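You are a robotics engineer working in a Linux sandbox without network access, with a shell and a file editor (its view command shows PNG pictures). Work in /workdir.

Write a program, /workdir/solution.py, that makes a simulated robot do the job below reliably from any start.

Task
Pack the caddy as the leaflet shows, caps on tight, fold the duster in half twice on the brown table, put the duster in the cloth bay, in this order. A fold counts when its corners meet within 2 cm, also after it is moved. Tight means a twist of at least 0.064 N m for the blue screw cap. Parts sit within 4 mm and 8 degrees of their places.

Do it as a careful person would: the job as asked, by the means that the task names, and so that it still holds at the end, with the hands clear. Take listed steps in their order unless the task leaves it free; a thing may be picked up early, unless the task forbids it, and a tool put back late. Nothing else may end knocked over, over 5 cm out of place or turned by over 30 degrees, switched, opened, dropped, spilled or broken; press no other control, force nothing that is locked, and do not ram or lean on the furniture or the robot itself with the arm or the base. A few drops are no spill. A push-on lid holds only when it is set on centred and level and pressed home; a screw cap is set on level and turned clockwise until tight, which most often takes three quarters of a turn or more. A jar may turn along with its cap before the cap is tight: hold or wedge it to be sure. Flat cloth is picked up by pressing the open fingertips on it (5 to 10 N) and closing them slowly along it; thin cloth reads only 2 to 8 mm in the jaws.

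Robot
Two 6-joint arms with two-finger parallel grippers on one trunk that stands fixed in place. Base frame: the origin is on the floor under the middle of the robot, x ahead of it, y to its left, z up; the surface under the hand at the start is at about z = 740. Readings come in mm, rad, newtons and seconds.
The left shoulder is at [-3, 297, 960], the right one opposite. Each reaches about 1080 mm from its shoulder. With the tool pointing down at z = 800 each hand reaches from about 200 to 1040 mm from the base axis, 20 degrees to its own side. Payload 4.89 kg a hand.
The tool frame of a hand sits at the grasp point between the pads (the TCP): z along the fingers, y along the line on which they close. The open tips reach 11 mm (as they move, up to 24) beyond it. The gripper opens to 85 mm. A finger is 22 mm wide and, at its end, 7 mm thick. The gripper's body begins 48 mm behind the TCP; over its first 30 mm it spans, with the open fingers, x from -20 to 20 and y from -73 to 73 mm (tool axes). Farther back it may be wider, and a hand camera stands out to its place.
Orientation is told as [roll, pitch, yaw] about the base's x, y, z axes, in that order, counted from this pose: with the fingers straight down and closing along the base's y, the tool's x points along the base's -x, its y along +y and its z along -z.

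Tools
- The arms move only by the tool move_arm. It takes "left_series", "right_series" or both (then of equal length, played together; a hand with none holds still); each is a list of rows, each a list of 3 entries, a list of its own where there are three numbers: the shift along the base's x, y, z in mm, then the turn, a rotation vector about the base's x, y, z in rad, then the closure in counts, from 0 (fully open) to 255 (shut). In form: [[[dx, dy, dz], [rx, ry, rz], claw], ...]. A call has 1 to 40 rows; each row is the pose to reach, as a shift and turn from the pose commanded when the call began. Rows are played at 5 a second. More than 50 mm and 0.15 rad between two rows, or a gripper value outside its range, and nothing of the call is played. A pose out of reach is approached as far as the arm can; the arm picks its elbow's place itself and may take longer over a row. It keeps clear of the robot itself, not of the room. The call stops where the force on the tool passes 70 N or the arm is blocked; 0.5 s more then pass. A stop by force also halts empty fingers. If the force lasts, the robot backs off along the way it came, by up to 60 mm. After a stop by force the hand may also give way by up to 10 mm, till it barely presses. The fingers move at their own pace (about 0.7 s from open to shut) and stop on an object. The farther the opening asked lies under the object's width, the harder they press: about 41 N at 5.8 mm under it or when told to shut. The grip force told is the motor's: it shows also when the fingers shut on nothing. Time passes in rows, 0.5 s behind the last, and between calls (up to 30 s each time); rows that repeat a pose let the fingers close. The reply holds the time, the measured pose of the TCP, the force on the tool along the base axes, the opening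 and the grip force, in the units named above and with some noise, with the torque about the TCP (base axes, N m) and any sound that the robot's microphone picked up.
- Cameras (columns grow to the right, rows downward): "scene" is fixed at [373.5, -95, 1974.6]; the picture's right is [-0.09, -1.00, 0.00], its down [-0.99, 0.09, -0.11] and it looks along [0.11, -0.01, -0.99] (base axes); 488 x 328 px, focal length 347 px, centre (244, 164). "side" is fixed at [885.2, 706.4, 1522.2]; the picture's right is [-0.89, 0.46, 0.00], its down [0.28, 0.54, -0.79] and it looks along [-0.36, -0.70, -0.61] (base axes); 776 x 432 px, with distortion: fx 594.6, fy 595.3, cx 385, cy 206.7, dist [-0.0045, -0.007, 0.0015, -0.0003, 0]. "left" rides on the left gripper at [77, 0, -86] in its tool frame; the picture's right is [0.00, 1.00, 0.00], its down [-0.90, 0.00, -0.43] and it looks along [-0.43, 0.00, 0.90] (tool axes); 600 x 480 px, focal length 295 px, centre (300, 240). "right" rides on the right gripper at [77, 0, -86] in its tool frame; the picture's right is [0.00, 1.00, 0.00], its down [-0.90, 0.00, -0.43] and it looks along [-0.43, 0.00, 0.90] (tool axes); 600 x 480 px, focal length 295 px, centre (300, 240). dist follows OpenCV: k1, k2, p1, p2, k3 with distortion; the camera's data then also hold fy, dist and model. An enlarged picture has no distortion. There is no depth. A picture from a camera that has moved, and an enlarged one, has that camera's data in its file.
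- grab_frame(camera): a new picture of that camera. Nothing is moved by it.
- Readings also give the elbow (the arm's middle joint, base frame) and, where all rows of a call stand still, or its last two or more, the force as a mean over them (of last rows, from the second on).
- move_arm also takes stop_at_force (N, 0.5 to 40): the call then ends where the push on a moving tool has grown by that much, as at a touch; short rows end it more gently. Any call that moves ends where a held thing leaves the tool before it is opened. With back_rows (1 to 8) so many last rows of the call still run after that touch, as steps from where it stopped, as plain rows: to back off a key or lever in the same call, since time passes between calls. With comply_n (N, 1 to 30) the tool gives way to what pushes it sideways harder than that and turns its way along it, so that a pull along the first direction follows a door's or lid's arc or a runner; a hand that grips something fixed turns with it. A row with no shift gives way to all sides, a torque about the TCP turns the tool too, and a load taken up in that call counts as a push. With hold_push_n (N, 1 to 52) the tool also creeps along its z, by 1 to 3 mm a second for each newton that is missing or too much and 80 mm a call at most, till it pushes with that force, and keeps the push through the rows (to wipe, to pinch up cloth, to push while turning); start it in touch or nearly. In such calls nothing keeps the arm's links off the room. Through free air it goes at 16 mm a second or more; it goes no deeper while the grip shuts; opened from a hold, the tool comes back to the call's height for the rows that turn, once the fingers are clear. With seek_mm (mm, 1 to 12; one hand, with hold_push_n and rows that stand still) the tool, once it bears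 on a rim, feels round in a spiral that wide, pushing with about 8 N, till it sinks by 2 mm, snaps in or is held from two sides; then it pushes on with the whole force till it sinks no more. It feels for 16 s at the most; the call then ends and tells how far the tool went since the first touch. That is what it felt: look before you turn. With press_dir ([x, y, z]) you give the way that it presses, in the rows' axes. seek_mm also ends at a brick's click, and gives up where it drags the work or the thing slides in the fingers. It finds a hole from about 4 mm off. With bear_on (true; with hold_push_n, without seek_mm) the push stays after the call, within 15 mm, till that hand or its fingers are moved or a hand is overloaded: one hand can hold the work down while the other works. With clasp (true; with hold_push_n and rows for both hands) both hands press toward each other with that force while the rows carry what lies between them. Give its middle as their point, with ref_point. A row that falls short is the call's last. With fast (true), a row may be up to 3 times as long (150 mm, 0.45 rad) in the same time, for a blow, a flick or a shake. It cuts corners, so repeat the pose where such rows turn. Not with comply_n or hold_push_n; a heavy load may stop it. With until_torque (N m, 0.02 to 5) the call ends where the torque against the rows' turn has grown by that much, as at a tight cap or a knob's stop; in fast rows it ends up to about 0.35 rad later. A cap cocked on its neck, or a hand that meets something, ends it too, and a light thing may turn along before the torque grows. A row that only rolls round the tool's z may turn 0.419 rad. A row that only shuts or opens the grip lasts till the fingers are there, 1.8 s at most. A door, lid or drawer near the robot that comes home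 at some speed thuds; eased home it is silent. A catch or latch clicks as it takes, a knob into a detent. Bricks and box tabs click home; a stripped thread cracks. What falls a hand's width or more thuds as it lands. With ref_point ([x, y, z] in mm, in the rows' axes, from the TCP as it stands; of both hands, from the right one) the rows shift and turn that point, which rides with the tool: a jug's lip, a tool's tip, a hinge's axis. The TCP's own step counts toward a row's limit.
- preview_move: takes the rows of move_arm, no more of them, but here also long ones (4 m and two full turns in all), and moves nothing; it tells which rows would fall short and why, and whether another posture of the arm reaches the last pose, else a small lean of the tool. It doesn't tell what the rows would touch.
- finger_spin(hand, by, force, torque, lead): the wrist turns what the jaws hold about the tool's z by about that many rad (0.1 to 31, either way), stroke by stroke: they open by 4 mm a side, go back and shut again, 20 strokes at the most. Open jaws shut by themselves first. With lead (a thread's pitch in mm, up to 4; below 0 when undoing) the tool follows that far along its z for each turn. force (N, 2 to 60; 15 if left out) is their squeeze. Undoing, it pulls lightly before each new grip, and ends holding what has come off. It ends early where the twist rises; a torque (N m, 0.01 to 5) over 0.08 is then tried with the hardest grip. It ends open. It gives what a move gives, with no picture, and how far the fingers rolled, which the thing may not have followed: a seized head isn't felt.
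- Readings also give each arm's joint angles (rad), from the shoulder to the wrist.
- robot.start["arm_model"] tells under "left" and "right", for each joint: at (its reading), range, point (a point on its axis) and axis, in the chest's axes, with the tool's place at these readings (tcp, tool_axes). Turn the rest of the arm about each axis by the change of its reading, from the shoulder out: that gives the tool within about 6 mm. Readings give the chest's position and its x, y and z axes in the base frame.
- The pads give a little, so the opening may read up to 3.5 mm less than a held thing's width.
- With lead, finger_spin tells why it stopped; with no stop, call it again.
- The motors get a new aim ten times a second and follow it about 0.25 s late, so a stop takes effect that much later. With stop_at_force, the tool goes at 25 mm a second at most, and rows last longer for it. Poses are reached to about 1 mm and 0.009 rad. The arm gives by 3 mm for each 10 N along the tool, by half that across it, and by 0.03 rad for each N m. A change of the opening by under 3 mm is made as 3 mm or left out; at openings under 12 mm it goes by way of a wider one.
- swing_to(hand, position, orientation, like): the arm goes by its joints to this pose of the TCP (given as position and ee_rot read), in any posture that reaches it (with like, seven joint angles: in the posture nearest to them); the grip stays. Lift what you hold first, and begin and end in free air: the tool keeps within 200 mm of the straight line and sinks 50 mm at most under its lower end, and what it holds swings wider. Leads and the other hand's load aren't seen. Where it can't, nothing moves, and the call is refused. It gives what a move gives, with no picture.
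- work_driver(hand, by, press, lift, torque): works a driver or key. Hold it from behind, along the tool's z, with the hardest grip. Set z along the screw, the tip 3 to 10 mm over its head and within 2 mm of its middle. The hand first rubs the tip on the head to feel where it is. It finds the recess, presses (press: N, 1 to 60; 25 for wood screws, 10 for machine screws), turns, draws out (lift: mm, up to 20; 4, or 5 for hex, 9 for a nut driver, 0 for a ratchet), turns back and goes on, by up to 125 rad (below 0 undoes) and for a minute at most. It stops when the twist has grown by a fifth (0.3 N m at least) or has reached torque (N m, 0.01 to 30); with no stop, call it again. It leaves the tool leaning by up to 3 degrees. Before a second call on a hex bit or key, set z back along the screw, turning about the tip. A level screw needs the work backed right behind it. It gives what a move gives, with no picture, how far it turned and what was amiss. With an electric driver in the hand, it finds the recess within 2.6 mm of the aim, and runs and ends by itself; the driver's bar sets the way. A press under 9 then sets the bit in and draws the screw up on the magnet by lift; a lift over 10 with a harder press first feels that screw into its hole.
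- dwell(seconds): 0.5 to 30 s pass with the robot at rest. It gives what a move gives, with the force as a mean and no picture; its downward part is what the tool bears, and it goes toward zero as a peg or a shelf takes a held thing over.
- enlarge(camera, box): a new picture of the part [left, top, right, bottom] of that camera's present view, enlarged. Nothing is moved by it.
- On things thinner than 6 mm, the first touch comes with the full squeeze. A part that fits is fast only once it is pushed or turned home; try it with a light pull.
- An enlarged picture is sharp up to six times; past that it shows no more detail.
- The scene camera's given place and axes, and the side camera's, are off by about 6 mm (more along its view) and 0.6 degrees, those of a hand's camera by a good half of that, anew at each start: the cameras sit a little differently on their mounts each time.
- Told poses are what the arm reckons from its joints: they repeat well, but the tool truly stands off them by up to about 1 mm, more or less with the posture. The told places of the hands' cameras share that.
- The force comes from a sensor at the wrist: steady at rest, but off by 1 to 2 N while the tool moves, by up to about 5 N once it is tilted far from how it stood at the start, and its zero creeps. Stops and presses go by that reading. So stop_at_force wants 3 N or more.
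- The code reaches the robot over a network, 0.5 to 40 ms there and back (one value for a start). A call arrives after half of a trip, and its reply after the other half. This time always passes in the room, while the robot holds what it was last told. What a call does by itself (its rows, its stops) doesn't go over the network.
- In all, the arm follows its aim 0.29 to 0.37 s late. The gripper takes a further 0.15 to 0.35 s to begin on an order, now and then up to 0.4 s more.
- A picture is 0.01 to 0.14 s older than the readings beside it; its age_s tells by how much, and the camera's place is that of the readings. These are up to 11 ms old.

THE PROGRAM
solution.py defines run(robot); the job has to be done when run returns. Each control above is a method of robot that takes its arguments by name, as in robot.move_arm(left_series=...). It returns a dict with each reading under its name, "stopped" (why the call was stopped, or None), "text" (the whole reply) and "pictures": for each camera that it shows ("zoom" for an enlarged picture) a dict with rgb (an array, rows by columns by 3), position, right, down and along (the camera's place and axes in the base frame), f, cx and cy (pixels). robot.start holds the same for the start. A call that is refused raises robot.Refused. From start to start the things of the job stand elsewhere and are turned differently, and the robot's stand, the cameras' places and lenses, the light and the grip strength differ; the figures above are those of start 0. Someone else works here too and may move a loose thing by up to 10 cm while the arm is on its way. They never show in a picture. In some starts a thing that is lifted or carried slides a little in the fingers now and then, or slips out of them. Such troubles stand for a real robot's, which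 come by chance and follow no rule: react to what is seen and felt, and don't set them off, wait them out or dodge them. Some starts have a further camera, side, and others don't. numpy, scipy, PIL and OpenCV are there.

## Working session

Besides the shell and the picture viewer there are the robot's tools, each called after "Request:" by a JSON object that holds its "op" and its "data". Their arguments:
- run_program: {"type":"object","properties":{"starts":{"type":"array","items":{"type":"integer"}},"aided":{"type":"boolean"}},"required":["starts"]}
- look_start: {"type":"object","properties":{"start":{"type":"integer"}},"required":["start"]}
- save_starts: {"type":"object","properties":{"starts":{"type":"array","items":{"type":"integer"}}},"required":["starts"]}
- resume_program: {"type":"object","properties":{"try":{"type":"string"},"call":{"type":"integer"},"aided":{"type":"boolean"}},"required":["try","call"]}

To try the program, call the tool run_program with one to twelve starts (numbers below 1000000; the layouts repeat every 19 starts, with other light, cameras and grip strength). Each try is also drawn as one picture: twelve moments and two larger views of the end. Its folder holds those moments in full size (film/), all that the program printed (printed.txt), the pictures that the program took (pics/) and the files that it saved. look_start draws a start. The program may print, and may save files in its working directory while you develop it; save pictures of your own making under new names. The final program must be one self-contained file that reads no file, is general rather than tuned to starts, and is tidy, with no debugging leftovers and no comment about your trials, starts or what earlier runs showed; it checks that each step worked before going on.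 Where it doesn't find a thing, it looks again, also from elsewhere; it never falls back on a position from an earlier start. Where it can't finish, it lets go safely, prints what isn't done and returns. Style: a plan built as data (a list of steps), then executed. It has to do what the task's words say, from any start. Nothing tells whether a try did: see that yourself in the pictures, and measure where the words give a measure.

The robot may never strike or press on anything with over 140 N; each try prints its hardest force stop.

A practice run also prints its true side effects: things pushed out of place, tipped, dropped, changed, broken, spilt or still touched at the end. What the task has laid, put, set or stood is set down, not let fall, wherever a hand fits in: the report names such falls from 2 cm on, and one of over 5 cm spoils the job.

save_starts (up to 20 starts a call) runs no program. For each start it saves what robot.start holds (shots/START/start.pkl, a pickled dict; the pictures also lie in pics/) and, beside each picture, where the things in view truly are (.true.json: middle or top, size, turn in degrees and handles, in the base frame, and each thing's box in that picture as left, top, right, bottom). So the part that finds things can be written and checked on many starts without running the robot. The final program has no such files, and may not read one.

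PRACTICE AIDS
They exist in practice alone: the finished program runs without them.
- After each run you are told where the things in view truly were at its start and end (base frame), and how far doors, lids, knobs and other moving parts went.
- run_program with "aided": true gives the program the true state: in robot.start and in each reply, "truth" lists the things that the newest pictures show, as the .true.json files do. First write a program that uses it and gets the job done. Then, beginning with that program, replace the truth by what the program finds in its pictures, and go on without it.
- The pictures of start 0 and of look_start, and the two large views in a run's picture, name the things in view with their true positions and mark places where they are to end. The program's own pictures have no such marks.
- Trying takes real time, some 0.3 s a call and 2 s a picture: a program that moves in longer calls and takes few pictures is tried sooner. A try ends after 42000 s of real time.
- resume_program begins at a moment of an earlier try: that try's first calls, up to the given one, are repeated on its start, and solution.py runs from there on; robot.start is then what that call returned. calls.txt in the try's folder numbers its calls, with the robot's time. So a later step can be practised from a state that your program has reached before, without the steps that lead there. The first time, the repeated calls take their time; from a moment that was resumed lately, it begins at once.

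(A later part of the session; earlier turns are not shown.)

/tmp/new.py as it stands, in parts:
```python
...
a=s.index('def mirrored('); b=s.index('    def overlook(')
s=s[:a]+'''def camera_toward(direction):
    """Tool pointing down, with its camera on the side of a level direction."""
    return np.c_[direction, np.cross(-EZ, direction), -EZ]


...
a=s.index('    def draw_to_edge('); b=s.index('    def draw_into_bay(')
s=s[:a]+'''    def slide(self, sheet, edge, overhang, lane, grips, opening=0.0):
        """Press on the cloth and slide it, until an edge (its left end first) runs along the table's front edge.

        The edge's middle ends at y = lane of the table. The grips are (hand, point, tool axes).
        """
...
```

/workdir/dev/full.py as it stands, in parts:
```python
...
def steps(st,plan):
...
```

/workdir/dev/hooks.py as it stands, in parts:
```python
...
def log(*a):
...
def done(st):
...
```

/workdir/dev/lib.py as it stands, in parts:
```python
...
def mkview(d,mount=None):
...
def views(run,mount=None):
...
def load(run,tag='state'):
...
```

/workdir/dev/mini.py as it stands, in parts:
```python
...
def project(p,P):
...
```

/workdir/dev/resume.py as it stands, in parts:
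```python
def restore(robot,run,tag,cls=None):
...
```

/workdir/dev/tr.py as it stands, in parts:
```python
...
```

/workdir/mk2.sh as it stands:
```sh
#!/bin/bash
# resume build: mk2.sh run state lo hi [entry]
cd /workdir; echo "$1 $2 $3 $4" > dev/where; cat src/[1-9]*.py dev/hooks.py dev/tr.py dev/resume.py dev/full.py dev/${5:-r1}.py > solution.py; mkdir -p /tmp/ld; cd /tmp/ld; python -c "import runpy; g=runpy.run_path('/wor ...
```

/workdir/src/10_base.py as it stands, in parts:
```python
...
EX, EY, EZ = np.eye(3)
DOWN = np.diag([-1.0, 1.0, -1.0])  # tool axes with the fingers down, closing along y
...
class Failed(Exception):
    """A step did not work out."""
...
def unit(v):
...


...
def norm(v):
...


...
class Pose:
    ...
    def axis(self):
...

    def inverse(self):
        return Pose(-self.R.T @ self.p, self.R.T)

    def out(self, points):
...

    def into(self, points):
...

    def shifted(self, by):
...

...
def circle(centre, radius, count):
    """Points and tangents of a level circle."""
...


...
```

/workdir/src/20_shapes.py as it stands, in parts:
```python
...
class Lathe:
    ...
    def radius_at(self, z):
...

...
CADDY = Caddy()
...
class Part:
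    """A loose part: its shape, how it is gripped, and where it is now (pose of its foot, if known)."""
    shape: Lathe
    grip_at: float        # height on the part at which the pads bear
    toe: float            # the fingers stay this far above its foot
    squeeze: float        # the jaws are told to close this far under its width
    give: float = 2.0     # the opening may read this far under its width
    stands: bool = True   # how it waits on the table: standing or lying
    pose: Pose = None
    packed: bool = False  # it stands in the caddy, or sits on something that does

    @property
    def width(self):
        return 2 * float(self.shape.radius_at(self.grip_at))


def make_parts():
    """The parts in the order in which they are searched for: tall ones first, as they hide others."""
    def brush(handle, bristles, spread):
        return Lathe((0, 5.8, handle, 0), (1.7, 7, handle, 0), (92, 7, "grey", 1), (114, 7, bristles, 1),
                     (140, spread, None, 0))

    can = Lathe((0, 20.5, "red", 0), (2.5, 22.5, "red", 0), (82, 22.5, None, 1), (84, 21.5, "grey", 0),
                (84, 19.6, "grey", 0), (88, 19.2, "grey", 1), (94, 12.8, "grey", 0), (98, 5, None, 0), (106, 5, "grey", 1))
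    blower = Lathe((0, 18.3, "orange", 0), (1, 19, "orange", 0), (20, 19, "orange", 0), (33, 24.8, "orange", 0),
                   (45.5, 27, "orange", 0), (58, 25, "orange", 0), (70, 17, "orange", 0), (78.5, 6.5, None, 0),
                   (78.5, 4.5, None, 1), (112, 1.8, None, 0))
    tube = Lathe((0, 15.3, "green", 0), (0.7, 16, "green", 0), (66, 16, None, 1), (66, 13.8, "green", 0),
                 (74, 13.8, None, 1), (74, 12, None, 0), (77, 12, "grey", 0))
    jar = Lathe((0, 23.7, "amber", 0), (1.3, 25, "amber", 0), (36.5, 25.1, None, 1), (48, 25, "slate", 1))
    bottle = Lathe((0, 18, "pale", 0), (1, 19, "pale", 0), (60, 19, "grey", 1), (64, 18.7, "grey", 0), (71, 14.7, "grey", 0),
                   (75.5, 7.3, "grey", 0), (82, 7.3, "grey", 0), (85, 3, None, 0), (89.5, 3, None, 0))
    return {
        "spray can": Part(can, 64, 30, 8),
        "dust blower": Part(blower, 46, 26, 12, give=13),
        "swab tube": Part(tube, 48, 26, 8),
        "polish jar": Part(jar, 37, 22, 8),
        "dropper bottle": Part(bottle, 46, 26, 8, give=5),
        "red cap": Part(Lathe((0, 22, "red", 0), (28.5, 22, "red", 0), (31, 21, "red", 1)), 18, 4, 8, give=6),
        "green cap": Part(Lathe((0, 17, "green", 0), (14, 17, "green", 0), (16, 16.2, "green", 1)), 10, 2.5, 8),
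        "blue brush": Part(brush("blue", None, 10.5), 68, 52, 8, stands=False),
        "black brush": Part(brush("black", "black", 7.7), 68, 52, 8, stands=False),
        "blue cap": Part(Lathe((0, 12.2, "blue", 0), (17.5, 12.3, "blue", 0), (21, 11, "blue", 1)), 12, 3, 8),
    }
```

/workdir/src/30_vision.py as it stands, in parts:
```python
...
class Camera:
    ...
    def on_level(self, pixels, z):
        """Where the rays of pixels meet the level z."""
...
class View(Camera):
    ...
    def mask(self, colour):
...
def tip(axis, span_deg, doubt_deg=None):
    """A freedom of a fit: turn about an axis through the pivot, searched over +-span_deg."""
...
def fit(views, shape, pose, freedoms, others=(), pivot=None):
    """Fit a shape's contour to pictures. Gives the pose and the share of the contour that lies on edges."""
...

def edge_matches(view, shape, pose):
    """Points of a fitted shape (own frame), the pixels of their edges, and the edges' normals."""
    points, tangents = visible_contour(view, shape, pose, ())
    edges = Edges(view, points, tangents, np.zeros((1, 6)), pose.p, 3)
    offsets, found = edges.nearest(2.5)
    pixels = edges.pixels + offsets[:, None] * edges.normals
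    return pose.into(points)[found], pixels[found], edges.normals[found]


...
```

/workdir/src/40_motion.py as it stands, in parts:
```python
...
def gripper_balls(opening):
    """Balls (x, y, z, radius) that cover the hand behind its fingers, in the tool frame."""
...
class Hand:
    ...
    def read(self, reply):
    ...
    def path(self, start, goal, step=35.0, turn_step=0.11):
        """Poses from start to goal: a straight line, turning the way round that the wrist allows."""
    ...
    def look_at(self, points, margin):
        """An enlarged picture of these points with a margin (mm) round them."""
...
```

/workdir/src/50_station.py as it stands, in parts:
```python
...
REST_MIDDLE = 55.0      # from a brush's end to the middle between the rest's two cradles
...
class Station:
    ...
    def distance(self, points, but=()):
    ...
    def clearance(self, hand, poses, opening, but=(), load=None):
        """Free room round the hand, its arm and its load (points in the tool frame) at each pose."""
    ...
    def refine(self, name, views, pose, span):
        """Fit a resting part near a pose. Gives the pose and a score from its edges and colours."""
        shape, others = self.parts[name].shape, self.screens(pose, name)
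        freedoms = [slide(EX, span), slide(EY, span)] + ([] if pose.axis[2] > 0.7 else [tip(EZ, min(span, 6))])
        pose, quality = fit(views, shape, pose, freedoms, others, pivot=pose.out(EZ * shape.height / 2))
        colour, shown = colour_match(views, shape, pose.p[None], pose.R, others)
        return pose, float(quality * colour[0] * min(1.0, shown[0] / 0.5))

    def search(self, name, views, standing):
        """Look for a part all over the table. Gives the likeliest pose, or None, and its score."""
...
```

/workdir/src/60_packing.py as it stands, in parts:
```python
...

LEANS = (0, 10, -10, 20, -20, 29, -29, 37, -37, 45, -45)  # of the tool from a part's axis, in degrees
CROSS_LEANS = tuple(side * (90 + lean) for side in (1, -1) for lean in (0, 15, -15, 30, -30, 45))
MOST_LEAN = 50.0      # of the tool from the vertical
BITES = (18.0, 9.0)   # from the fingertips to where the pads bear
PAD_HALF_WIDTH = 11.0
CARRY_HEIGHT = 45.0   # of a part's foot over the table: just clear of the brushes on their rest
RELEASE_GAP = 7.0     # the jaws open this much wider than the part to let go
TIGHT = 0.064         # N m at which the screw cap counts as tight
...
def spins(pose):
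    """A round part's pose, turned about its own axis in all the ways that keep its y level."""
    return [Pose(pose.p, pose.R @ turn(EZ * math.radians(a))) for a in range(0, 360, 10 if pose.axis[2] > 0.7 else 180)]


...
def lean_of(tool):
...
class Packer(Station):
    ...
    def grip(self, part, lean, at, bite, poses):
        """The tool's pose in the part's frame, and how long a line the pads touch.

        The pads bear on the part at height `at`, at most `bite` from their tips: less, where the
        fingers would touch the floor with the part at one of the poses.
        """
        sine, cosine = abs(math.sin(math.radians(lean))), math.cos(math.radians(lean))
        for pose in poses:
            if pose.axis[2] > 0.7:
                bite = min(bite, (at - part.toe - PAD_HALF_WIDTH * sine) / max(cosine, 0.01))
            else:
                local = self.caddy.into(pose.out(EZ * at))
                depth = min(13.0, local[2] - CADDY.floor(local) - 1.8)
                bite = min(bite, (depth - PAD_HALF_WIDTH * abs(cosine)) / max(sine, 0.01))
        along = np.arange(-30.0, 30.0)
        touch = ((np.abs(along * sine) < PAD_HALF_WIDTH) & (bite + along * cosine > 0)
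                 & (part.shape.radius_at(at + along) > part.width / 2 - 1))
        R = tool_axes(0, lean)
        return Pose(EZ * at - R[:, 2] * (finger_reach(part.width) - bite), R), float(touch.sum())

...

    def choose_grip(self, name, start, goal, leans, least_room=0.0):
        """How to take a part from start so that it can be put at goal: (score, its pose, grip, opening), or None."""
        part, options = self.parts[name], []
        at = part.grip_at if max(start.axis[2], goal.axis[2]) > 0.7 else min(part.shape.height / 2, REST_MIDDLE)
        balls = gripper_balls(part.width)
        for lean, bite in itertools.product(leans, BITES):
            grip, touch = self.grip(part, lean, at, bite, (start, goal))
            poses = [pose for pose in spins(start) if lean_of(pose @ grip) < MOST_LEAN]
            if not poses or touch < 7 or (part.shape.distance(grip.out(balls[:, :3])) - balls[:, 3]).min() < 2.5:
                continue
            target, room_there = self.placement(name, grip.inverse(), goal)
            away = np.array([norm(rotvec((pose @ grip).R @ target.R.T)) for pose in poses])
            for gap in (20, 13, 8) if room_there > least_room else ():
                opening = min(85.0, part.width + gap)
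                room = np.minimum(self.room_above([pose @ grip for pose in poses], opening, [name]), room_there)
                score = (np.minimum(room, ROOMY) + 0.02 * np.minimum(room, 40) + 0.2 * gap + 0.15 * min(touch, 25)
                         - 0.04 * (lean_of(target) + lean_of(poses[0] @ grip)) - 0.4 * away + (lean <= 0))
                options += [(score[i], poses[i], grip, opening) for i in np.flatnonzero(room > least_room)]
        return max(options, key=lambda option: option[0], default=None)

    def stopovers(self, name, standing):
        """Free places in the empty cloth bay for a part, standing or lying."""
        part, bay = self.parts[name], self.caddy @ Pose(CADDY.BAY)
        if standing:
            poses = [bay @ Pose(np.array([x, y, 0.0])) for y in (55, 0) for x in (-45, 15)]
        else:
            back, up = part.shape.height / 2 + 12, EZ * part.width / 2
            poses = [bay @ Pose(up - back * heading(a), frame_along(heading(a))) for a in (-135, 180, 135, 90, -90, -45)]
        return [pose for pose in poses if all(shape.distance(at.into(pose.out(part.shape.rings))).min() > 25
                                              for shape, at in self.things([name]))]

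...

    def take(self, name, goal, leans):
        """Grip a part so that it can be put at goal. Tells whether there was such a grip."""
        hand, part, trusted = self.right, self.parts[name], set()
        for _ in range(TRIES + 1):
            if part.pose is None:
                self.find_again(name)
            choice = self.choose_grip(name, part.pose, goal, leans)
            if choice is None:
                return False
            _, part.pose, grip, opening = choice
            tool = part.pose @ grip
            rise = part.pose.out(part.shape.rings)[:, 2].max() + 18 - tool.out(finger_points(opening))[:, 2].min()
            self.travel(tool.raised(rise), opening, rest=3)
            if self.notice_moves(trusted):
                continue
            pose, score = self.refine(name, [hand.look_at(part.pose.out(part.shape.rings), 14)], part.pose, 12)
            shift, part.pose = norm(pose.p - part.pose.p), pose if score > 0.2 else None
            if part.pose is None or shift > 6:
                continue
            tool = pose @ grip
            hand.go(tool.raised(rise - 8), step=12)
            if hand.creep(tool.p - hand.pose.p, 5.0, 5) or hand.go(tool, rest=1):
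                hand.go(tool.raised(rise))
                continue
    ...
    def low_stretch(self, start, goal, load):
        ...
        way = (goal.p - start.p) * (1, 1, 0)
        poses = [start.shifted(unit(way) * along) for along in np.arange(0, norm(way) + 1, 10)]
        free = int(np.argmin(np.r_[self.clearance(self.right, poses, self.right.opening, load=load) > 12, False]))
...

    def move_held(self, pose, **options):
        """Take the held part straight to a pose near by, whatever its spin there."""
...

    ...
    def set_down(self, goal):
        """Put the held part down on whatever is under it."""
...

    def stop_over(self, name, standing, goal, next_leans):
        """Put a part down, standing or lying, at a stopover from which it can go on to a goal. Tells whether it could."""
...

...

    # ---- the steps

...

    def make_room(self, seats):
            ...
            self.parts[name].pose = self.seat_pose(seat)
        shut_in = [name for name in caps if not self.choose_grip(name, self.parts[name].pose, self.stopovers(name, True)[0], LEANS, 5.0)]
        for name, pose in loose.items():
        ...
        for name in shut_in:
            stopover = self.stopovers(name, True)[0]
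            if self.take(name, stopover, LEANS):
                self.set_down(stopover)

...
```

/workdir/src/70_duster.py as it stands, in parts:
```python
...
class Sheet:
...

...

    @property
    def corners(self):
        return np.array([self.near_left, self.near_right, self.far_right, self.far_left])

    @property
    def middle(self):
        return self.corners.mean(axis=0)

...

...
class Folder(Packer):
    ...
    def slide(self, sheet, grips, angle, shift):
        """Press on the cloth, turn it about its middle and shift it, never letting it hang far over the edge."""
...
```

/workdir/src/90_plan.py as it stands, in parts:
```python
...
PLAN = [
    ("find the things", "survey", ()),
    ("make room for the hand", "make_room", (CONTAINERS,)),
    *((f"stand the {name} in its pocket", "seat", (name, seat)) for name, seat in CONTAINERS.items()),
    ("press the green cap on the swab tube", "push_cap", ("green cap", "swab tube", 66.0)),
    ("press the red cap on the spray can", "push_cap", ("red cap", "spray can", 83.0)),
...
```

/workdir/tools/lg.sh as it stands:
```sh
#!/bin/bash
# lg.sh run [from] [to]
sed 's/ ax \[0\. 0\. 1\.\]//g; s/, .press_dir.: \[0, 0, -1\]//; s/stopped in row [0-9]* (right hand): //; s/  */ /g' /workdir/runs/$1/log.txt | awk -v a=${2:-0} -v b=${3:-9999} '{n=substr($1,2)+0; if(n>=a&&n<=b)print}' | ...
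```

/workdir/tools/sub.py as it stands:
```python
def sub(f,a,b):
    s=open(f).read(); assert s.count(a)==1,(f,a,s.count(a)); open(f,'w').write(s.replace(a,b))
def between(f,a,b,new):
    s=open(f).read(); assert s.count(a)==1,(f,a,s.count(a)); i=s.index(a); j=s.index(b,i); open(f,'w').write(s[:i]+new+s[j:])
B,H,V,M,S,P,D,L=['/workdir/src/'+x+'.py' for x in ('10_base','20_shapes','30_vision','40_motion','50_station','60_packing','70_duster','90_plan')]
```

```bash
cd /workdir && W=190 tools/lg.sh 052_start31 0 260 | grep -v "hold_push_n': 1}" | head -90
```

```text
[0 262s] ===== press the red cap on the spray can
[3 269s] refine red cap score 0.72 err [-0.29 0.42 -1.16] t0
[5 272s] move_arm {'stop_at_force': 5} -> [ 488.9 -723.2 768.4] F [-0.3 0.8 -0.1] Tz 0.01 w 64.10
[7 276s] held red cap w 42.70 tool P([ 489.9 -722.9 768.8] ax [ 0.18 -0.3 -0.94]) hold P([ 6.69 0. 29.99] ax [-0.35 0. -0.94]) err [ 0.01 0.6 -1.16] t0
[8 280s] move_arm {} -> the held thing left the tool; the commanded pose is now the measured one ['heard: thud'] [ 680. -648. 894.5] F [-0.7 0.4 -1.5] Tz 0.01 w 36.00
[8 280s] FAILED the red cap slipped out of the jaws 
[12 289s] recover -> None 
[12 289s] ===== press the red cap on the spray can
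[16 295s] find_again red cap -> None true [565.0, -706.0, 755.0] t180 
[19 302s] refine red cap score 0.52 err [ 0.1 0.03 -1.16] t180
[21 305s] move_arm {'stop_at_force': 5} -> [ 561.9 -702.9 768.2] F [-0.8 0.4 -0.7] Tz 0.01 w 64.10
[23 308s] held red cap w 42.70 tool P([ 561.9 -702.9 768.4] ax [ 0.26 -0.22 -0.94]) hold P([ 6.17 0. 29.75] ax [-0.34 -0. -0.94]) err [ 0.28 0.23 -2.16] t180
[25 312s] held red cap w 42.50 tool P([ 687.1 -646. 894.6] ax [ 0.26 -0.22 -0.94]) hold P([ 6.19 0.07 29.63] ax [-0.35 -0. -0.94]) err [ 0.49 0.23 -1.87] t180
[25 312s] hold red cap P([ 690.4 -648.73 864.63] ax [ 0.01 -0. 1. ]) err [ 0.49 0.23 -1.87] t180
[25 312s] caddy [ 757.78 -508.69 738.34]
[27 316s] move_arm {'stop_at_force': 4} -> TOUCH lies on the row's line, as far along as the tool got [ 687.4 -646.4 880.2] F [-0.3 0.4 1.2] Tz 0.01 w 42.50
[27 316s] lowered: above 22.90
[28 318s] move_arm {'hold_push_n': 10} -> [ 687.7 -646.4 879.9] F [-1.3 0.6 9.8] Tz 0.01 w 42.50
[29 321s] move_arm {'hold_push_n': 21} -> [ 687.4 -646.6 868.8] F [ 0.9 -0.3 8.2] Tz 0.02 w 41.50
[35 331s] move_arm {'stop_at_force': 3.5} -> TOUCH lies on the row's line, as far along as the tool got [ 692.7 -650.4 901.4] F [-1. 0. 1.7] Tz 0.03 w 40.80
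[36 333s] move_arm {'hold_push_n': 25} -> [ 692.6 -650.6 895.3] F [-0.1 0.2 14.8] Tz 0.00 w 40.80
[37 334s] move_arm {'hold_push_n': 38} -> [ 693.1 -650.8 875.1] F [ 0.2 -1. 18.4] Tz 0.07 w 40.80
[38 336s] move_arm {'hold_push_n': 50} -> [ 694.5 -652. 843.6] F [ 4.8 -2.7 16.4] Tz -0.01 w 41.30
[39 338s] press_on -> True 
[45 349s] confirm red cap -> False true [731.0, -738.0, 762.0] t90 
[45 349s] FAILED the red cap is not home 
[51 360s] recover -> None 
[51 360s] ===== press the red cap on the spray can
[55 365s] find_again red cap -> None true [731.0, -738.0, 762.0] t90 
[55 365s] stop_over red cap -> False true [731.0, -738.0, 762.0] t90 (4.5s)
[55 365s] stop_over red cap -> False true [731.0, -738.0, 762.0] t90 (2.2s)
[55 365s] stop_over red cap -> False true [731.0, -738.0, 762.0] t90 (2.2s)
[55 365s] stop_over red cap -> False true [731.0, -738.0, 762.0] t90 (2.1s)
[55 365s] stop_over red cap -> False true [731.0, -738.0, 762.0] t90 (2.0s)
[55 365s] FAILED the hand cannot get at the red cap 
[61 388s] recover -> None 
[61 388s] ===== press the red cap on the spray can
[61 388s] stop_over red cap -> False true [731.0, -738.0, 762.0] t90 (4.6s)
[61 388s] stop_over red cap -> False true [731.0, -738.0, 762.0] t90 (2.0s)
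[61 388s] stop_over red cap -> False true [731.0, -738.0, 762.0] t90 (2.2s)
[61 388s] stop_over red cap -> False true [731.0, -738.0, 762.0] t90 (2.3s)
[61 388s] stop_over red cap -> False true [731.0, -738.0, 762.0] t90 (2.2s)
[61 388s] FAILED the hand cannot get at the red cap 
[67 408s] recover -> None 
[67 408s] GAVE UP press the red cap on the spray can
[67 408s] ===== screw the blue cap on the dropper bottle
[70 413s] refine blue cap score 0.86 err [-0.99 1.02 -1.16] t0
[72 416s] move_arm {'stop_at_force': 5} -> [ 517.9 -303.9 765.5] F [-0.5 0.6 0.5] Tz 0.03 w 44.40
[74 420s] held blue cap w 24.70 tool P([ 517.8 -304. 764.9] ax [ 0.01 -0. -1. ]) hold P([ 0.02 0. 26.56] ax [-0.01 0. -1. ]) err [-1.05 0.92 -2.16] t0
[76 425s] held blue cap w 24.70 tool P([ 689.7 -576.5 874.6] ax [ 0.01 -0. -1. ]) hold P([ 0.01 -0.03 26.57] ax [-0.01 -0. -1. ]) err [-0.15 1.42 -1.47] t0
[76 425s] hold blue cap P([ 689.86 -576.57 848.03] ax [-0. -0. 1.]) err [-0.15 1.42 -1.47] t0
[76 425s] caddy [ 757.95 -508.38 738.34]
[78 430s] move_arm {'stop_at_force': 4} -> TOUCH lies on the row's line, as far along as the tool got [ 689. -577.3 849.8] F [ 0.4 -0.3 0.7] Tz 0.01 w 24.70
[78 430s] lowered: above 3.89
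[79 431s] move_arm {'hold_push_n': 10.08} -> [ 688.9 -577.2 849.7] F [ 2. -1.5 10.1] Tz 0.01 w 24.70
[80 437s] move_arm {'hold_push_n': 9.945, 'until_torque': 0.0768} -> [ 688.6 -577.2 848.3] F [ 2.8 -0.3 9.5] Tz 0.01 w 24.70
[91 458s] move_arm {'hold_push_n': 11.205} -> [ 689.6 -576.6 849.9] F [-1.4 2.1 11.9] Tz 0.00 w 24.70
[92 463s] move_arm {'hold_push_n': 11.205, 'until_torque': 0.0768} -> [ 689. -577.7 847.4] F [ 0.7 -1. 9.4] Tz 0.01 w 24.00
[93 468s] move_arm {'hold_push_n': 11.205, 'until_torque': 0.0768} -> [ 688.8 -576.8 846.3] F [ 1.5 -2.1 10.6] Tz -0.01 w 24.00
[104 489s] move_arm {'hold_push_n': 11.34} -> [ 689.2 -576.1 849.2] F [-2.9 0.8 13. ] Tz 0.00 w 24.00
[105 495s] move_arm {'hold_push_n': 11.07, 'until_torque': 0.0768} -> [ 689.2 -578.2 848.3] F [ 2.6 1.7 10.9] Tz 0.02 w 24.00
[106 499s] move_arm {'hold_push_n': 11.07, 'until_torque': 0.0768} -> [ 688. -576.8 847.6] F [ 1.9 -3.1 10.6] Tz 0.02 w 24.00
[117 520s] move_arm {'hold_push_n': 11.25} -> [ 689.3 -575.4 846.6] F [-3.3 0.8 8.8] Tz 0.02 w 24.00
[118 522s] move_arm {'hold_push_n': 11.205, 'until_torque': 0.0768} -> the torque grew by the amount asked; the commanded pose is now the measured one [ 690.1 -575.8 846.3] F [-0.5 0.5 0.2] 
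[127 534s] move_arm {'hold_push_n': 11.520000000000001} -> [ 690. -576.2 849.2] F [ 0.6 1.5 10.7] Tz 0.00 w 24.70
[128 536s] move_arm {'hold_push_n': 11.520000000000001} -> [ 690.4 -576.7 848.4] F [-0.7 1.4 10.6] Tz 0.05 w 24.70
[129 538s] move_arm {'hold_push_n': 11.520000000000001} -> [ 689.9 -577.2 847.9] F [ 0.4 0. 12.2] Tz 0.10 w 24.70
[130 539s] move_arm {'hold_push_n': 11.520000000000001} -> [ 689.7 -577.6 847.7] F [ 0.9 -0.5 10.3] Tz 0.03 w 24.70
[131 541s] move_arm {'hold_push_n': 11.520000000000001} -> [ 690. -577.5 846.3] F [-0.5 0.7 9.3] Tz 0.03 w 24.70
[132 543s] move_arm {'hold_push_n': 11.520000000000001} -> [ 690. -577.1 845.3] F [0. 2.2 9.5] Tz 0.13 w 24.70
[133 544s] move_arm {'hold_push_n': 11.520000000000001} -> [ 690.2 -577.1 844.6] F [ 1.6 2.1 10.4] Tz 0.17 w 24.70
[133 544s] tighten -> True 
[139 556s] move_arm {'stop_at_force': 3.5} -> TOUCH lies on the row's line, as far along as the tool got [ 687.9 -576.6 864. ] F [-0.5 0.1 1.2] Tz 0.04 w 0.00
[141 558s] confirm blue cap -> True true [690.0, -579.0, 831.0] t0 
[141 558s] ## end [-74.27 352.5 -3.34]
[141 558s] END real 495s
```

View /workdir/runs/052_start31/film.png

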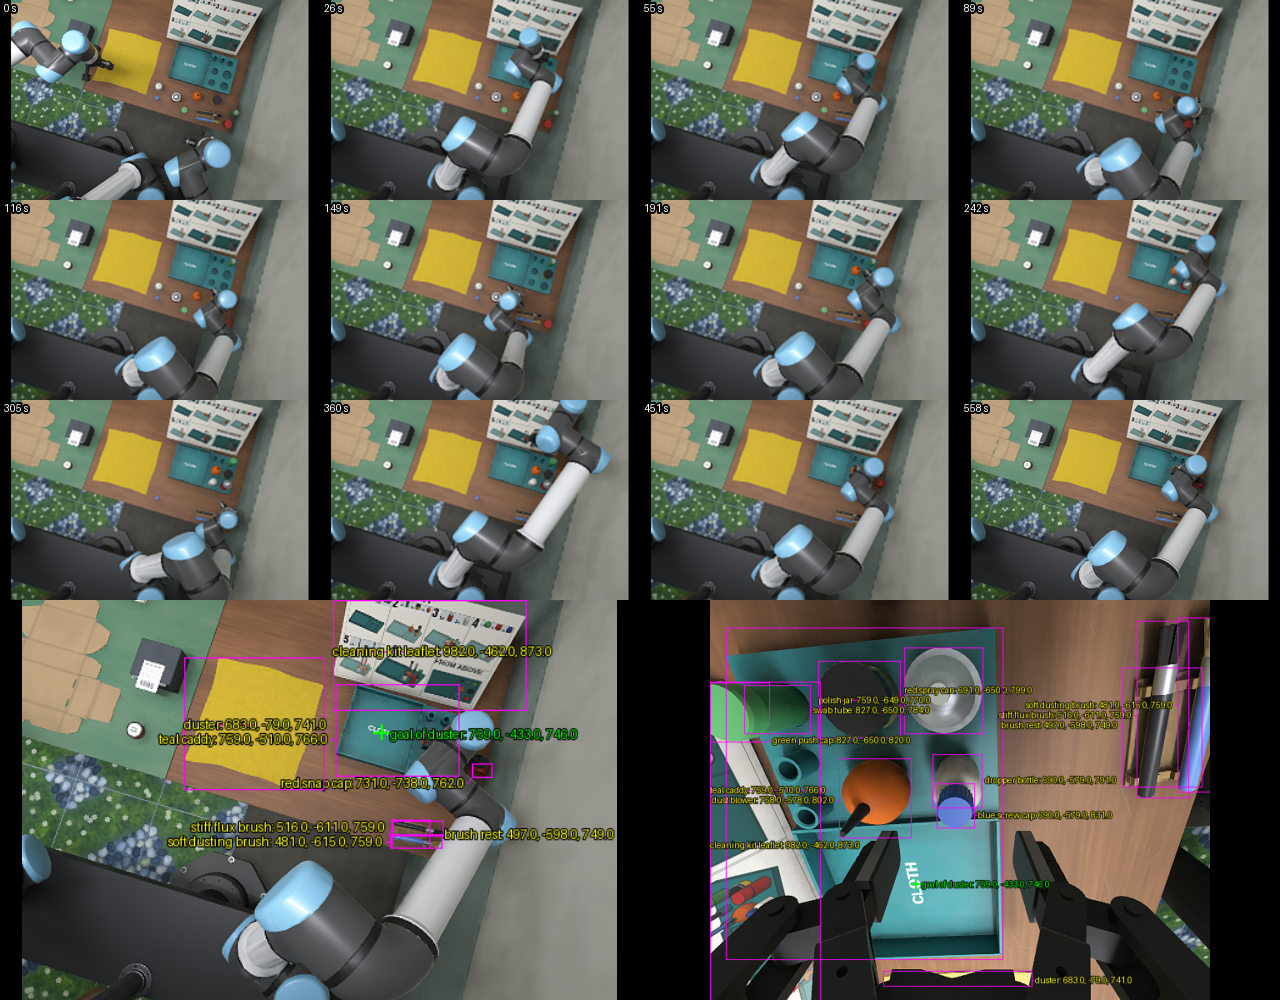

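```bash
cd /workdir && python - <<'E'
exec(open('/workdir/dev/lib.py').read())
V=views('052_start31'); print(sorted(V))
ims=[(255*(V[k].rgb/255.)**.75).astype(np.uint8) for k in (3,19,16,70)]
im=np.vstack([np.hstack(ims[:2]),np.hstack(ims[2:])]); cv2.imwrite('view/a.png',cv2.resize(im,None,fx=.85,fy=.85,interpolation=cv2.INTER_AREA)[...,::-1])
E
```

```text
[2, 3, 12, 14, 16, 18, 19, 25, 41, 43, 45, 51, 53, 55, 61, 67, 69, 70, 76, 141]
```

View /workdir/view/a.png

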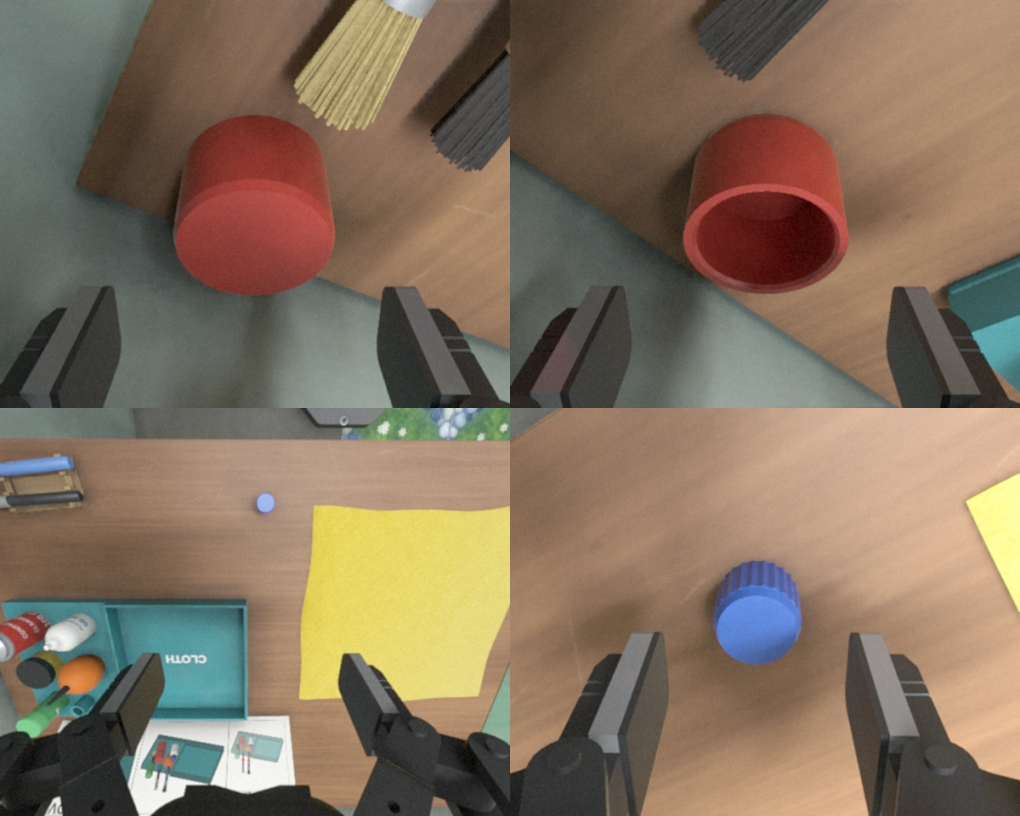

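```bash
cd /workdir && python - <<'E'
exec(open('/workdir/tools/sub.py').read())
sub(B,'''    def inverse(self):
        return Pose(-self.R.T''','''    @property
    def upward(self):
        """1 if the z axis points up, -1 if it points down, 0 if it lies about level."""
        return int(self.axis[2] / 0.7)

    def inverse(self):
        return Pose(-self.R.T''')
sub(H,'''    stands: bool = True   # how it waits on the table: standing or lying
''','''    stands: bool = True   # how it waits on the table: standing or lying
    hollow: bool = False  # it is open at its foot, and has much the same outline either way up
''')
sub(H,"18, 4, 8, give=6)","18, 4, 8, give=6, hollow=True)")
sub(H,"10, 2.5, 8),","10, 2.5, 8, hollow=True),")
sub(H,"12, 3, 8),","12, 3, 8, hollow=True),")
sub(V,'''def edge_matches(view, shape, pose):''','''def hollowness(view, shape, pose):
    """How much darker the inside of a part's top looks than its rim; 0 if the top doesn't face the camera."""
    top = EZ * shape.height
    if unit(pose.into(view.eye) - top)[2] < 0.3:
        return 0.0
    rings = np.array([circle(top, share * shape.radius, 24)[0] for share in (0.88, 0.68, 0.55)])
    pixels = (view.project(pose.out(rings)) - 0.5).astype(np.float32)
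    rim, *inside = cv2.remap(np.ascontiguousarray(view.hsv[..., 2]), pixels, None, cv2.INTER_LINEAR)
    return 1 - float(np.percentile(np.mean(inside, axis=0) / (rim + 1e-3), 30))


def edge_matches(view, shape, pose):''')
sub(S,"([] if pose.axis[2] > 0.7 else [tip(EZ, min(span, 6))])","([] if pose.upward else [tip(EZ, min(span, 6))])")
between(P,"LEANS = (0,","MOST_LEAN",'''#        of the tool from a part's axis, in degrees
LEANS = sorted({side * lean for side in (1, -1) for lean in (0, 10, 20, 29, 37, 45, 60, 75, 90, 105, 120, 135, 160, 180)}, key=abs)
''')
sub(P,"10 if pose.axis[2] > 0.7 else 180","10 if pose.upward else 180")
sub(P,'''            if pose.axis[2] > 0.7:
                bite = min(bite, (at - part.toe - PAD_HALF_WIDTH * sine) / max(cosine, 0.01))
''','''            if pose.upward:
                height = at if pose.upward > 0 else part.shape.height - at
                bite = min(bite, (height - part.toe - PAD_HALF_WIDTH * sine) / max(abs(cosine), 0.01))
''')
sub(P,'''        at = part.grip_at if max(start.axis[2], goal.axis[2]) > 0.7 else min(part.shape.height / 2, REST_MIDDLE)
        balls = gripper_balls(part.width)
        for lean, bite in itertools.product(leans, BITES):
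            grip, touch = self.grip(part, lean, at, bite, (start, goal))
            poses = [pose for pose in spins(start) if lean_of(pose @ grip) < MOST_LEAN]
            if not poses or touch < 7 or (part.shape.distance(grip.out(balls[:, :3])) - balls[:, 3]).min() < 2.5:
                continue
''','''        upward, balls = start.upward or goal.upward, gripper_balls(part.width)
        at = part.grip_at if start.upward == goal.upward else max(part.grip_at, 17.0)  # leaning pads bear with a corner
        at = {1: at, -1: part.shape.height - at, 0: min(part.shape.height / 2, REST_MIDDLE)}[upward]
        for lean, bite in itertools.product(leans, BITES):
            grip, touch = self.grip(part, lean, at, bite, (start, goal))
            poses, ends = ([pose for pose in spins(end) if lean_of(pose @ grip) < MOST_LEAN] for end in (start, goal))
            if not (poses and ends) or touch < 7 or (part.shape.distance(grip.out(balls[:, :3])) - balls[:, 3]).min() < 2.5:
                continue
''')
sub(P,"def choose_grip(self, name, start, goal, leans, least_room=0.0):","def choose_grip(self, name, start, goal, leans=LEANS, least_room=0.0):")
sub(P,'''    def stopovers(self, name, standing):
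        """Free places in the empty cloth bay for a part, standing or lying."""
        part, bay = self.parts[name], self.caddy @ Pose(CADDY.BAY)
        if standing:
            poses = [bay @ Pose(np.array([x, y, 0.0])) for y in (55, 0) for x in (-45, 15)]
''','''    def stopovers(self, name, upward):
        """Free places in the empty cloth bay for a part: standing (1), lying (0) or upside down (-1)."""
        part, bay = self.parts[name], self.caddy @ Pose(CADDY.BAY)
        if upward:
            poses = [bay @ Pose(np.array([x, y, 0.0])) for y in (55, 0) for x in (-45, 15)]
            poses = poses if upward > 0 else [part.reversed(pose) for pose in poses]
''')
sub(H,'''        return 2 * float(self.shape.radius_at(self.grip_at))
''','''        return 2 * float(self.shape.radius_at(self.grip_at))

    def reversed(self, pose):
        """A pose with the part's two ends swapped."""
        return pose @ Pose(EZ * self.shape.height, DOWN)
''')
sub(P,"def take(self, name, goal, leans):","def take(self, name, goal, leans=LEANS):")
sub(P,'''            pose, score = self.refine(name, [hand.look_at(part.pose.out(part.shape.rings), 14)], part.pose, 12)
            shift, part.pose = norm(pose.p - part.pose.p), pose if score > 0.2 else None
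            if part.pose is None or shift > 6:
                continue
''','''            view = hand.look_at(part.pose.out(part.shape.rings), 14)
            pose, score = self.refine(name, [view], part.pose, 12)
            shift, part.pose = norm(pose.p - part.pose.p), pose if score > 0.2 else None
            if part.pose is None or shift > 6:
                continue
            if part.hollow and hollowness(view, part.shape, pose) > HOLLOW:
                part.pose = part.reversed(pose)
                continue
''')
sub(P,"RELEASE_GAP = 7.0 ","HOLLOW = 0.15         # a cap whose inside is this much darker than its rim shows its open end\nRELEASE_GAP = 7.0 ")
between(P,"    def stop_over(self","    # ---- the steps",'''    def stop_over(self, name, goal, leans):
        """Put a part down where, and the way up that, it is a step nearer to a goal. Tells whether it could."""
        part = self.parts[name]
        last = 1 if part.stands else 0
        for upward in range(last, min(part.pose.upward, last) - 1, -1):
            for stopover in self.stopovers(name, upward):
                if (upward < last or self.choose_grip(name, stopover, goal, leans, 2.0)) and self.take(name, stopover):
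                    self.set_down(stopover)
                    return True
        return False

    def take_for(self, name, goal, leans=LEANS):
        """Grip a part for a goal, by way of stopovers if the hand cannot get at it as it is."""
        for _ in range(5):
            if self.take(name, goal, leans):
                return
            if not self.stop_over(name, goal, leans):
                break
        raise Failed(f"the hand cannot get at the {name}")

''')
sub(P,"self.stopovers(name, True)[0], LEANS, 5.0)]","self.stopovers(name, 1)[0], LEANS, 5.0)]")
sub(P,'''            stopover = self.stopovers(name, True)[0]
            if self.take(name, stopover, LEANS):''','''            stopover = self.stopovers(name, 1)[0]
            if self.take(name, stopover):''')
between(P,"        poses = [start.shifted(unit(way)","    def move_held",'''        alongs = np.arange(0, norm(way) + 1, 10)
        poses = [start.shifted(unit(way) * along) for along in alongs]
        room = self.clearance(self.right, poses, self.right.opening, load=load)
        free = int(np.argmin(np.r_[room > np.minimum(12, room[0] - 1 + alongs / 20), False]))
        return [start, poses[free - 4]] if free > 6 and (start @ self.hold).upward else []

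''')
E
grep -n "axis\[2\]\|CROSS" src/*.py
cat > dev/k2.py <<'E'
exec(open('/workdir/dev/lib.py').read())
import os,re
parts=make_parts(); out={n:[] for n in ('red cap','green cap','blue cap')}
for r in sorted(glob.glob('/workdir/runs/04[79]_*')+glob.glob('/workdir/runs/052*')+glob.glob('/workdir/runs/028*')):
    if not os.path.exists(r+'/views.pkl'): continue
    L=open(r+'/log.txt').read(); D=None
    for m in re.finditer(r'\[(\d+) \d+s\]\s+refine (\w+ cap) score \S+ err \[([^\]]*)\] t(\d+)',L):
        k,n=int(m[1]),m[2]
        h=re.search(r'held '+n+r' w \S+ tool P\(\[([^\]]*)\]',L[m.end():])
        D=D or pickle.load(open(r+'/views.pkl','rb'))
        if k not in D or not h: continue
        v=mkview(D[k]); sh=parts[n].shape; c=v.on_level(np.argwhere(v.mask(n.split()[0]))[:,::-1].mean(axis=0),740+sh.height*.6)
        po,q=fit([v],sh,Pose(np.r_[c[:2],740.]),[slide(EX,10),slide(EY,10),slide(EZ,0,2)])
        out[n].append((round(hollowness(v,sh,po),2),round(q,2),int(m[4]),r[-11:]))
for n,x in out.items(): print(n,len(x),sorted(x)[:2],sorted(x)[-5:])
E
python dev/k2.py
```

```text
src/10_base.py:64:    y = unit(np.cross(EZ, axis)) if abs(axis[2]) < 0.5 else swing(EZ, axis)[:, 1]
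src/10_base.py:87:        return int(self.axis[2] / 0.7)
red cap 23 [(0.02, 0.96, 0, '028_start10'), (0.02, 0.97, 0, '049_start29')] [(0.08, 0.98, 0, '/028_start7'), (0.08, 0.99, 0, '/028_start2'), (0.09, 0.95, 0, '049_start38'), (0.1, 0.98, 0, '/028_start1'), (0.48, 0.63, 180, '052_start31')]
green cap 21 [(0.02, 0.96, 0, '049_start22'), (0.02, 0.97, 0, '/028_start6')] [(0.03, 0.99, 0, '/028_start5'), (0.03, 0.99, 0, '028_start10'), (0.04, 0.98, 0, '049_start29'), (0.06, 0.99, 0, '049_start35'), (0.08, 0.97, 0, '028_start16')]
blue cap 24 [(-0.12, 0.93, 0, '049_start21'), (-0.11, 0.92, 0, '049_start31')] [(-0.07, 0.97, 0, '/028_start5'), (-0.05, 0.89, 0, '/028_start6'), (0.0, 0.26, 0, '049_start31'), (-0.0, 0.34, 0, '049_start31'), (0.12, 0.32, 0, '049_start27')]
```

```bash
cd /workdir && sed -i 's/^HOLLOW = 0.15 /HOLLOW = 0.2  /' src/60_packing.py && cat >> dev/tr.py <<'E'
_ho=hollowness
def hollowness(*a):
    r=_ho(*a); log('   hollowness',r); return r
E
cat > dev/r2.py <<'E'
def run(robot):
    R,T=open('/workdir/dev/where').read().split()[:2]
    st=restore(robot,R,T,Folder)
    try:
        for k,(n,ups) in enumerate((('green cap',(0,-1)),('red cap',(0,-1)),('blue cap',(0,-1)))):
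            for up in ups:
                for so in st.stopovers(n,up):
                    if st.take(n,so): st.set_down(so); log('SET',n,up); break
                else: log('CANNOT',n,up)
            st.parts[n].pose=None
            steps(st,PLAN[7+k:8+k])
    except Exception as e: log('CRASH',traceback.format_exc()); print('CRASH',repr(e)[:200])
    finally: done(st)
E
ls runs/049_start22/state_*; ./mk2.sh 049_start22 state_094 7 10 r2
```

```text
runs/049_start22/state_024.pkl
runs/049_start22/state_038.pkl
runs/049_start22/state_052.pkl
runs/049_start22/state_066.pkl
runs/049_start22/state_080.pkl
runs/049_start22/state_094.pkl
runs/049_start22/state_111.pkl
runs/049_start22/state_128.pkl
runs/049_start22/state_177.pkl
runs/049_start22/state_206.pkl
runs/049_start22/state_233.pkl
runs/049_start22/state_236.pkl
runs/049_start22/state_262.pkl
runs/049_start22/state_272.pkl
runs/049_start22/state_306.pkl
runs/049_start22/state_315.pkl
runs/049_start22/state_330.pkl
runs/049_start22/state_332.pkl
loads ['press the green cap on the swab tube', 'press the red cap on the spray can', 'screw the blue cap on the dropper bottle']
```

Request:
{"op": "resume_program", "data": {"try": "049_start22", "call": 94, "aided": true}}

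```text
start 22: the program ran to its end; ended at 957 s after 412 calls; force stops 0; side effects: none; picture: runs/053_start22/film.png
truly, at the start (base frame, mm): dropper bottle middle [615.0, -258.0, 785.0], turned -92.0 degrees; red spray can middle [586.0, -331.0, 793.0], turned -90.0 degrees; dust blower middle [604.0, -444.0, 796.0], turned -102.0 degrees; polish jar middle [602.0, -536.0, 764.0], turned -87.0 degrees; swab tube middle [499.0, -617.0, 778.0], turned -28.0 degrees; soft dusting brush middle [486.0, -509.0, 759.0], turned 0.0 degrees; stiff flux brush middle [522.0, -509.0, 759.0], turned 0.0 degrees; blue screw cap middle [699.0, -194.0, 750.0], turned -167.0 degrees; red snap cap middle [510.0, -319.0, 755.0], turned 51.0 degrees; green push cap middle [527.0, -398.0, 748.0], turned 42.0 degrees; duster middle [707.0, -5.0, 741.0], its own corners [[530.0, 153.0, 742.0], [550.0, -170.0, 741.0], [873.0, -156.0, 741.0], [853.0, 166.0, 741.0]], 100% lying open; brown table top [794.0, -220.0, 740.0], turned -90.0 degrees; cloth bay top [759.0, -333.0, 746.0], turned -90.0 degrees; brush rest middle [505.0, -494.0, 749.0], turned -90.0 degrees; label middle [702.0, 325.0, 815.0], turned -90.0 degrees; label feeder middle [745.0, 325.0, 777.0], turned -90.0 degrees
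truly, at the end (base frame, mm): dropper bottle middle [692.0, -478.0, 791.0], turned -133.0 degrees; red spray can middle [690.0, -551.0, 799.0], turned -90.0 degrees; dust blower middle [759.0, -478.0, 802.0], turned -102.0 degrees; polish jar middle [759.0, -550.0, 770.0], turned -87.0 degrees; swab tube middle [828.0, -549.0, 784.0], turned -28.0 degrees; soft dusting brush middle [486.0, -509.0, 759.0], turned 0.0 degrees; stiff flux brush middle [522.0, -509.0, 759.0], turned 0.0 degrees; blue screw cap middle [692.0, -478.0, 831.0], turned 11.0 degrees; red snap cap middle [690.0, -551.0, 844.0], turned 165.0 degrees; green push cap middle [761.0, -628.0, 748.0], turned -64.0 degrees; duster middle [707.0, -5.0, 741.0], its own corners [[530.0, 153.0, 742.0], [550.0, -170.0, 741.0], [873.0, -156.0, 741.0], [853.0, 166.0, 741.0]], 100% lying open; brown table top [794.0, -220.0, 740.0], turned -90.0 degrees; cloth bay top [759.0, -333.0, 746.0], turned -90.0 degrees; teal caddy middle [759.0, -410.0, 766.0], turned -90.0 degrees; brush rest middle [505.0, -494.0, 749.0], turned -90.0 degrees; mailer right front ear middle [517.0, 539.0, 741.0], turned to -0.0 degrees (shut 90.0, open 0.0)
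truly, parts that move: mailer right front ear turns from 90 (shut) to 0 (open) degrees: -0 at the start, -0 to -0 on the way, -0 at the end; mailer right outer wall turns from 90 (shut) to 0 (open) degrees: -0 at the start, -0 to -0 on the way, -0 at the end; mailer right wall top turns from 90 (shut) to 0 (open) degrees: 0 at the start, 0 to 0 on the way, 0 at the end
FAILED press the red cap on the spray can the red cap could not be gripped
FAILED screw the blue cap on the dropper bottle the blue cap could not be gripped
FAILED screw the blue cap on the dropper bottle the blue cap could not be gripped
```

```bash
cd /workdir; W=150 tools/lg.sh 053_start22 0 330 | grep -v "hold_push_n\|caddy \[\|\] held.*ax \[.*hold P" | grep "SET\|CANNOT\|FAILED\|=====\|hollow\|refine\|find_again\|confirm\|stop_over\|TOUCH\|press_on\|heard" | sed 's/TOUCH lies on the row.s line, as far along as the tool got/TOUCH/; s/move_arm//' | cut -c1-110 | head -110
```

```text
[3 221s] refine green cap score 0.93 err [0.28 2.08 0.04] t0
[3 221s] hollowness 0.04
[11 238s]  {'stop_at_force': 3} -> TOUCH [ 753.7 -338.9 776.5] F [0.5 0.5 2.1] Tz 0.01 w 
[13 242s] SET green cap 0
[13 242s] CANNOT green cap -1
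[13 242s] ===== press the green cap on the swab tube
[22 269s] find_again green cap -> None true [768.0, -325.0, 763.0] t90 (1.8s)
[25 279s] refine green cap score 0.81 err [1.03 0.58 0.04] t90
[25 279s] hollowness 0.00
[34 300s]  {'stop_at_force': 3} -> TOUCH [ 768.8 -323.4 777.2] F [0.2 0.4 1.5] Tz 0.01 w 
[36 304s] stop_over green cap -> True true [769.0, -325.0, 763.0] t90 (4.3s)
[39 308s] refine green cap score 0.85 err [-0.73 -0.27 0.04] t90
[39 308s] hollowness 0.00
[48 328s]  {'stop_at_force': 4} -> TOUCH [ 816.9 -543.6 852.8] F [-0.2 -1.1 2.9] Tz 0.18 
[56 343s]  {'stop_at_force': 3.5} -> TOUCH [ 818.5 -544.1 850.6] F [-0.5 -1.3 3.1] Tz 0.2
[60 350s] press_on -> True 
[62 351s] confirm green cap -> True true [761.0, -628.0, 748.0] t180 
[65 359s] refine red cap score 0.97 err [1.28 1.67 0.54] t0
[65 359s] hollowness -0.03
[73 377s]  {'stop_at_force': 3} -> TOUCH [ 758.2 -332.6 780.3] F [ 0.4 -0.3 0.7] Tz 0.04 
[75 381s] SET red cap 0
[75 381s] CANNOT red cap -1
[75 381s] ===== press the red cap on the spray can
[80 395s] find_again red cap -> None true [765.0, -324.0, 767.0] t90 
[83 406s] refine red cap score 0.24 err [-2.33 -1.72 1.04] t90
[83 406s] hollowness 0.00
[92 418s] refine red cap score 0.29 err [-1.83 -1.98 1.04] t90
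[92 418s] hollowness 0.00
[101 429s] refine red cap score 0.29 err [-2.05 -1.22 1.04] t90
[101 429s] hollowness 0.00
[110 441s] refine red cap score 0.32 err [-1.54 -2.32 1.04] t90
[110 441s] hollowness 0.00
[119 452s] refine red cap score 0.33 err [-4.23 -0.96 1.04] t90
[119 452s] hollowness 0.00
[125 462s] stop_over ['red cap'] RAISED Failed('the red cap could not be gripped')
[125 462s] FAILED the red cap could not be gripped 
[131 472s] ===== press the red cap on the spray can
[135 478s] find_again red cap -> None true [762.0, -322.0, 767.0] t90 
[138 487s] refine red cap score 0.69 err [ 0.38 -0.54 1.04] t90
[138 487s] hollowness 0.00
[146 509s]  {'stop_at_force': 4} -> TOUCH [ 681.6 -545.3 861.5] F [ 0.1 -0.8 1.5] Tz 0.16
[152 517s] confirm red cap -> True true [690.0, -551.0, 844.0] t0 
[155 525s] refine blue cap score 0.82 err [0.97 1.88 0.54] t0
[155 525s] hollowness -0.23
[163 542s]  {'stop_at_force': 3} -> TOUCH [ 751.8 -339.1 775. ] F [ 0.3 -0.7 0.7] Tz 0.05
[165 545s] SET blue cap 0
[165 545s] CANNOT blue cap -1
[165 545s] ===== screw the blue cap on the dropper bottle
[170 560s] find_again blue cap -> None true [765.0, -323.0, 758.0] t90 
[173 564s] refine blue cap score 0.53 err [-0.66 2.2 -1.46] t90
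[173 564s] hollowness -0.03
[182 575s] refine blue cap score 0.52 err [-1.63 0.84 -1.46] t90
[182 575s] hollowness -0.06
[191 586s] refine blue cap score 0.50 err [-0.95 -0.26 -1.46] t90
[191 586s] hollowness -0.03
[200 597s] refine blue cap score 0.45 err [-1.8 -0.15 -1.46] t90
[200 597s] hollowness -0.10
[209 607s] refine blue cap score 0.50 err [-1.55 -0.26 -1.46] t90
[209 607s] hollowness -0.04
[215 616s] FAILED the blue cap could not be gripped 
[221 626s] ===== screw the blue cap on the dropper bottle
[225 632s] find_again blue cap -> None true [761.0, -322.0, 758.0] t90 
[228 637s] refine blue cap score 0.52 err [-1.8 -0.22 -1.46] t90
[228 637s] hollowness -0.04
[237 647s] refine blue cap score 0.43 err [-1.09 0.36 -1.46] t90
[237 647s] hollowness -0.08
[246 658s] refine blue cap score 0.48 err [-1.74 0.71 -1.46] t90
[246 658s] hollowness -0.09
[255 668s] refine blue cap score 0.55 err [-1.45 0.25 -1.46] t90
[255 668s] hollowness -0.02
[264 679s] refine blue cap score 0.51 err [-1.41 0.25 -1.46] t90
[264 679s] hollowness -0.07
[270 689s] FAILED the blue cap could not be gripped 
[276 698s] ===== screw the blue cap on the dropper bottle
[280 704s] find_again blue cap -> None true [760.0, -324.0, 758.0] t90 
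[283 711s] refine blue cap score 0.74 err [0.17 0.75 0.34] t90
[283 711s] hollowness 0.00
[291 728s]  {'stop_at_force': 3} -> TOUCH [ 699.5 -282.6 779.3] F [0.3 0.3 2. ] Tz -0.02 
[293 732s] stop_over blue cap -> True true [713.0, -277.0, 756.0] t180 
[296 736s] refine blue cap score 0.45 err [ 1.52 -0.35 0.54] t180
[296 736s] hollowness 0.39
[299 743s] refine blue cap score 0.73 err [ 0.75 -0.73 0.54] t180
[299 743s] hollowness 0.00
[307 759s]  {'stop_at_force': 3} -> TOUCH [ 759.1 -299. 772.7] F [0. 0. 2.3] Tz 0.12 w 24
[309 763s] stop_over blue cap -> True true [758.0, -320.0, 758.0] t90 (1.6s)
[312 768s] refine blue cap score 0.81 err [0.7 0.25 0.31] t90
[312 768s] hollowness 0.00
[320 782s]  {'stop_at_force': 3} -> TOUCH [ 768. -323.9 772.7] F [-0.5 0.9 1.9] Tz 0.01 w
[322 786s] stop_over blue cap -> True true [767.0, -324.0, 758.0] t90 (1.6s)
[325 790s] refine blue cap score 0.89 err [-0.38 -0.43 0.31] t90
[325 790s] hollowness 0.00
```

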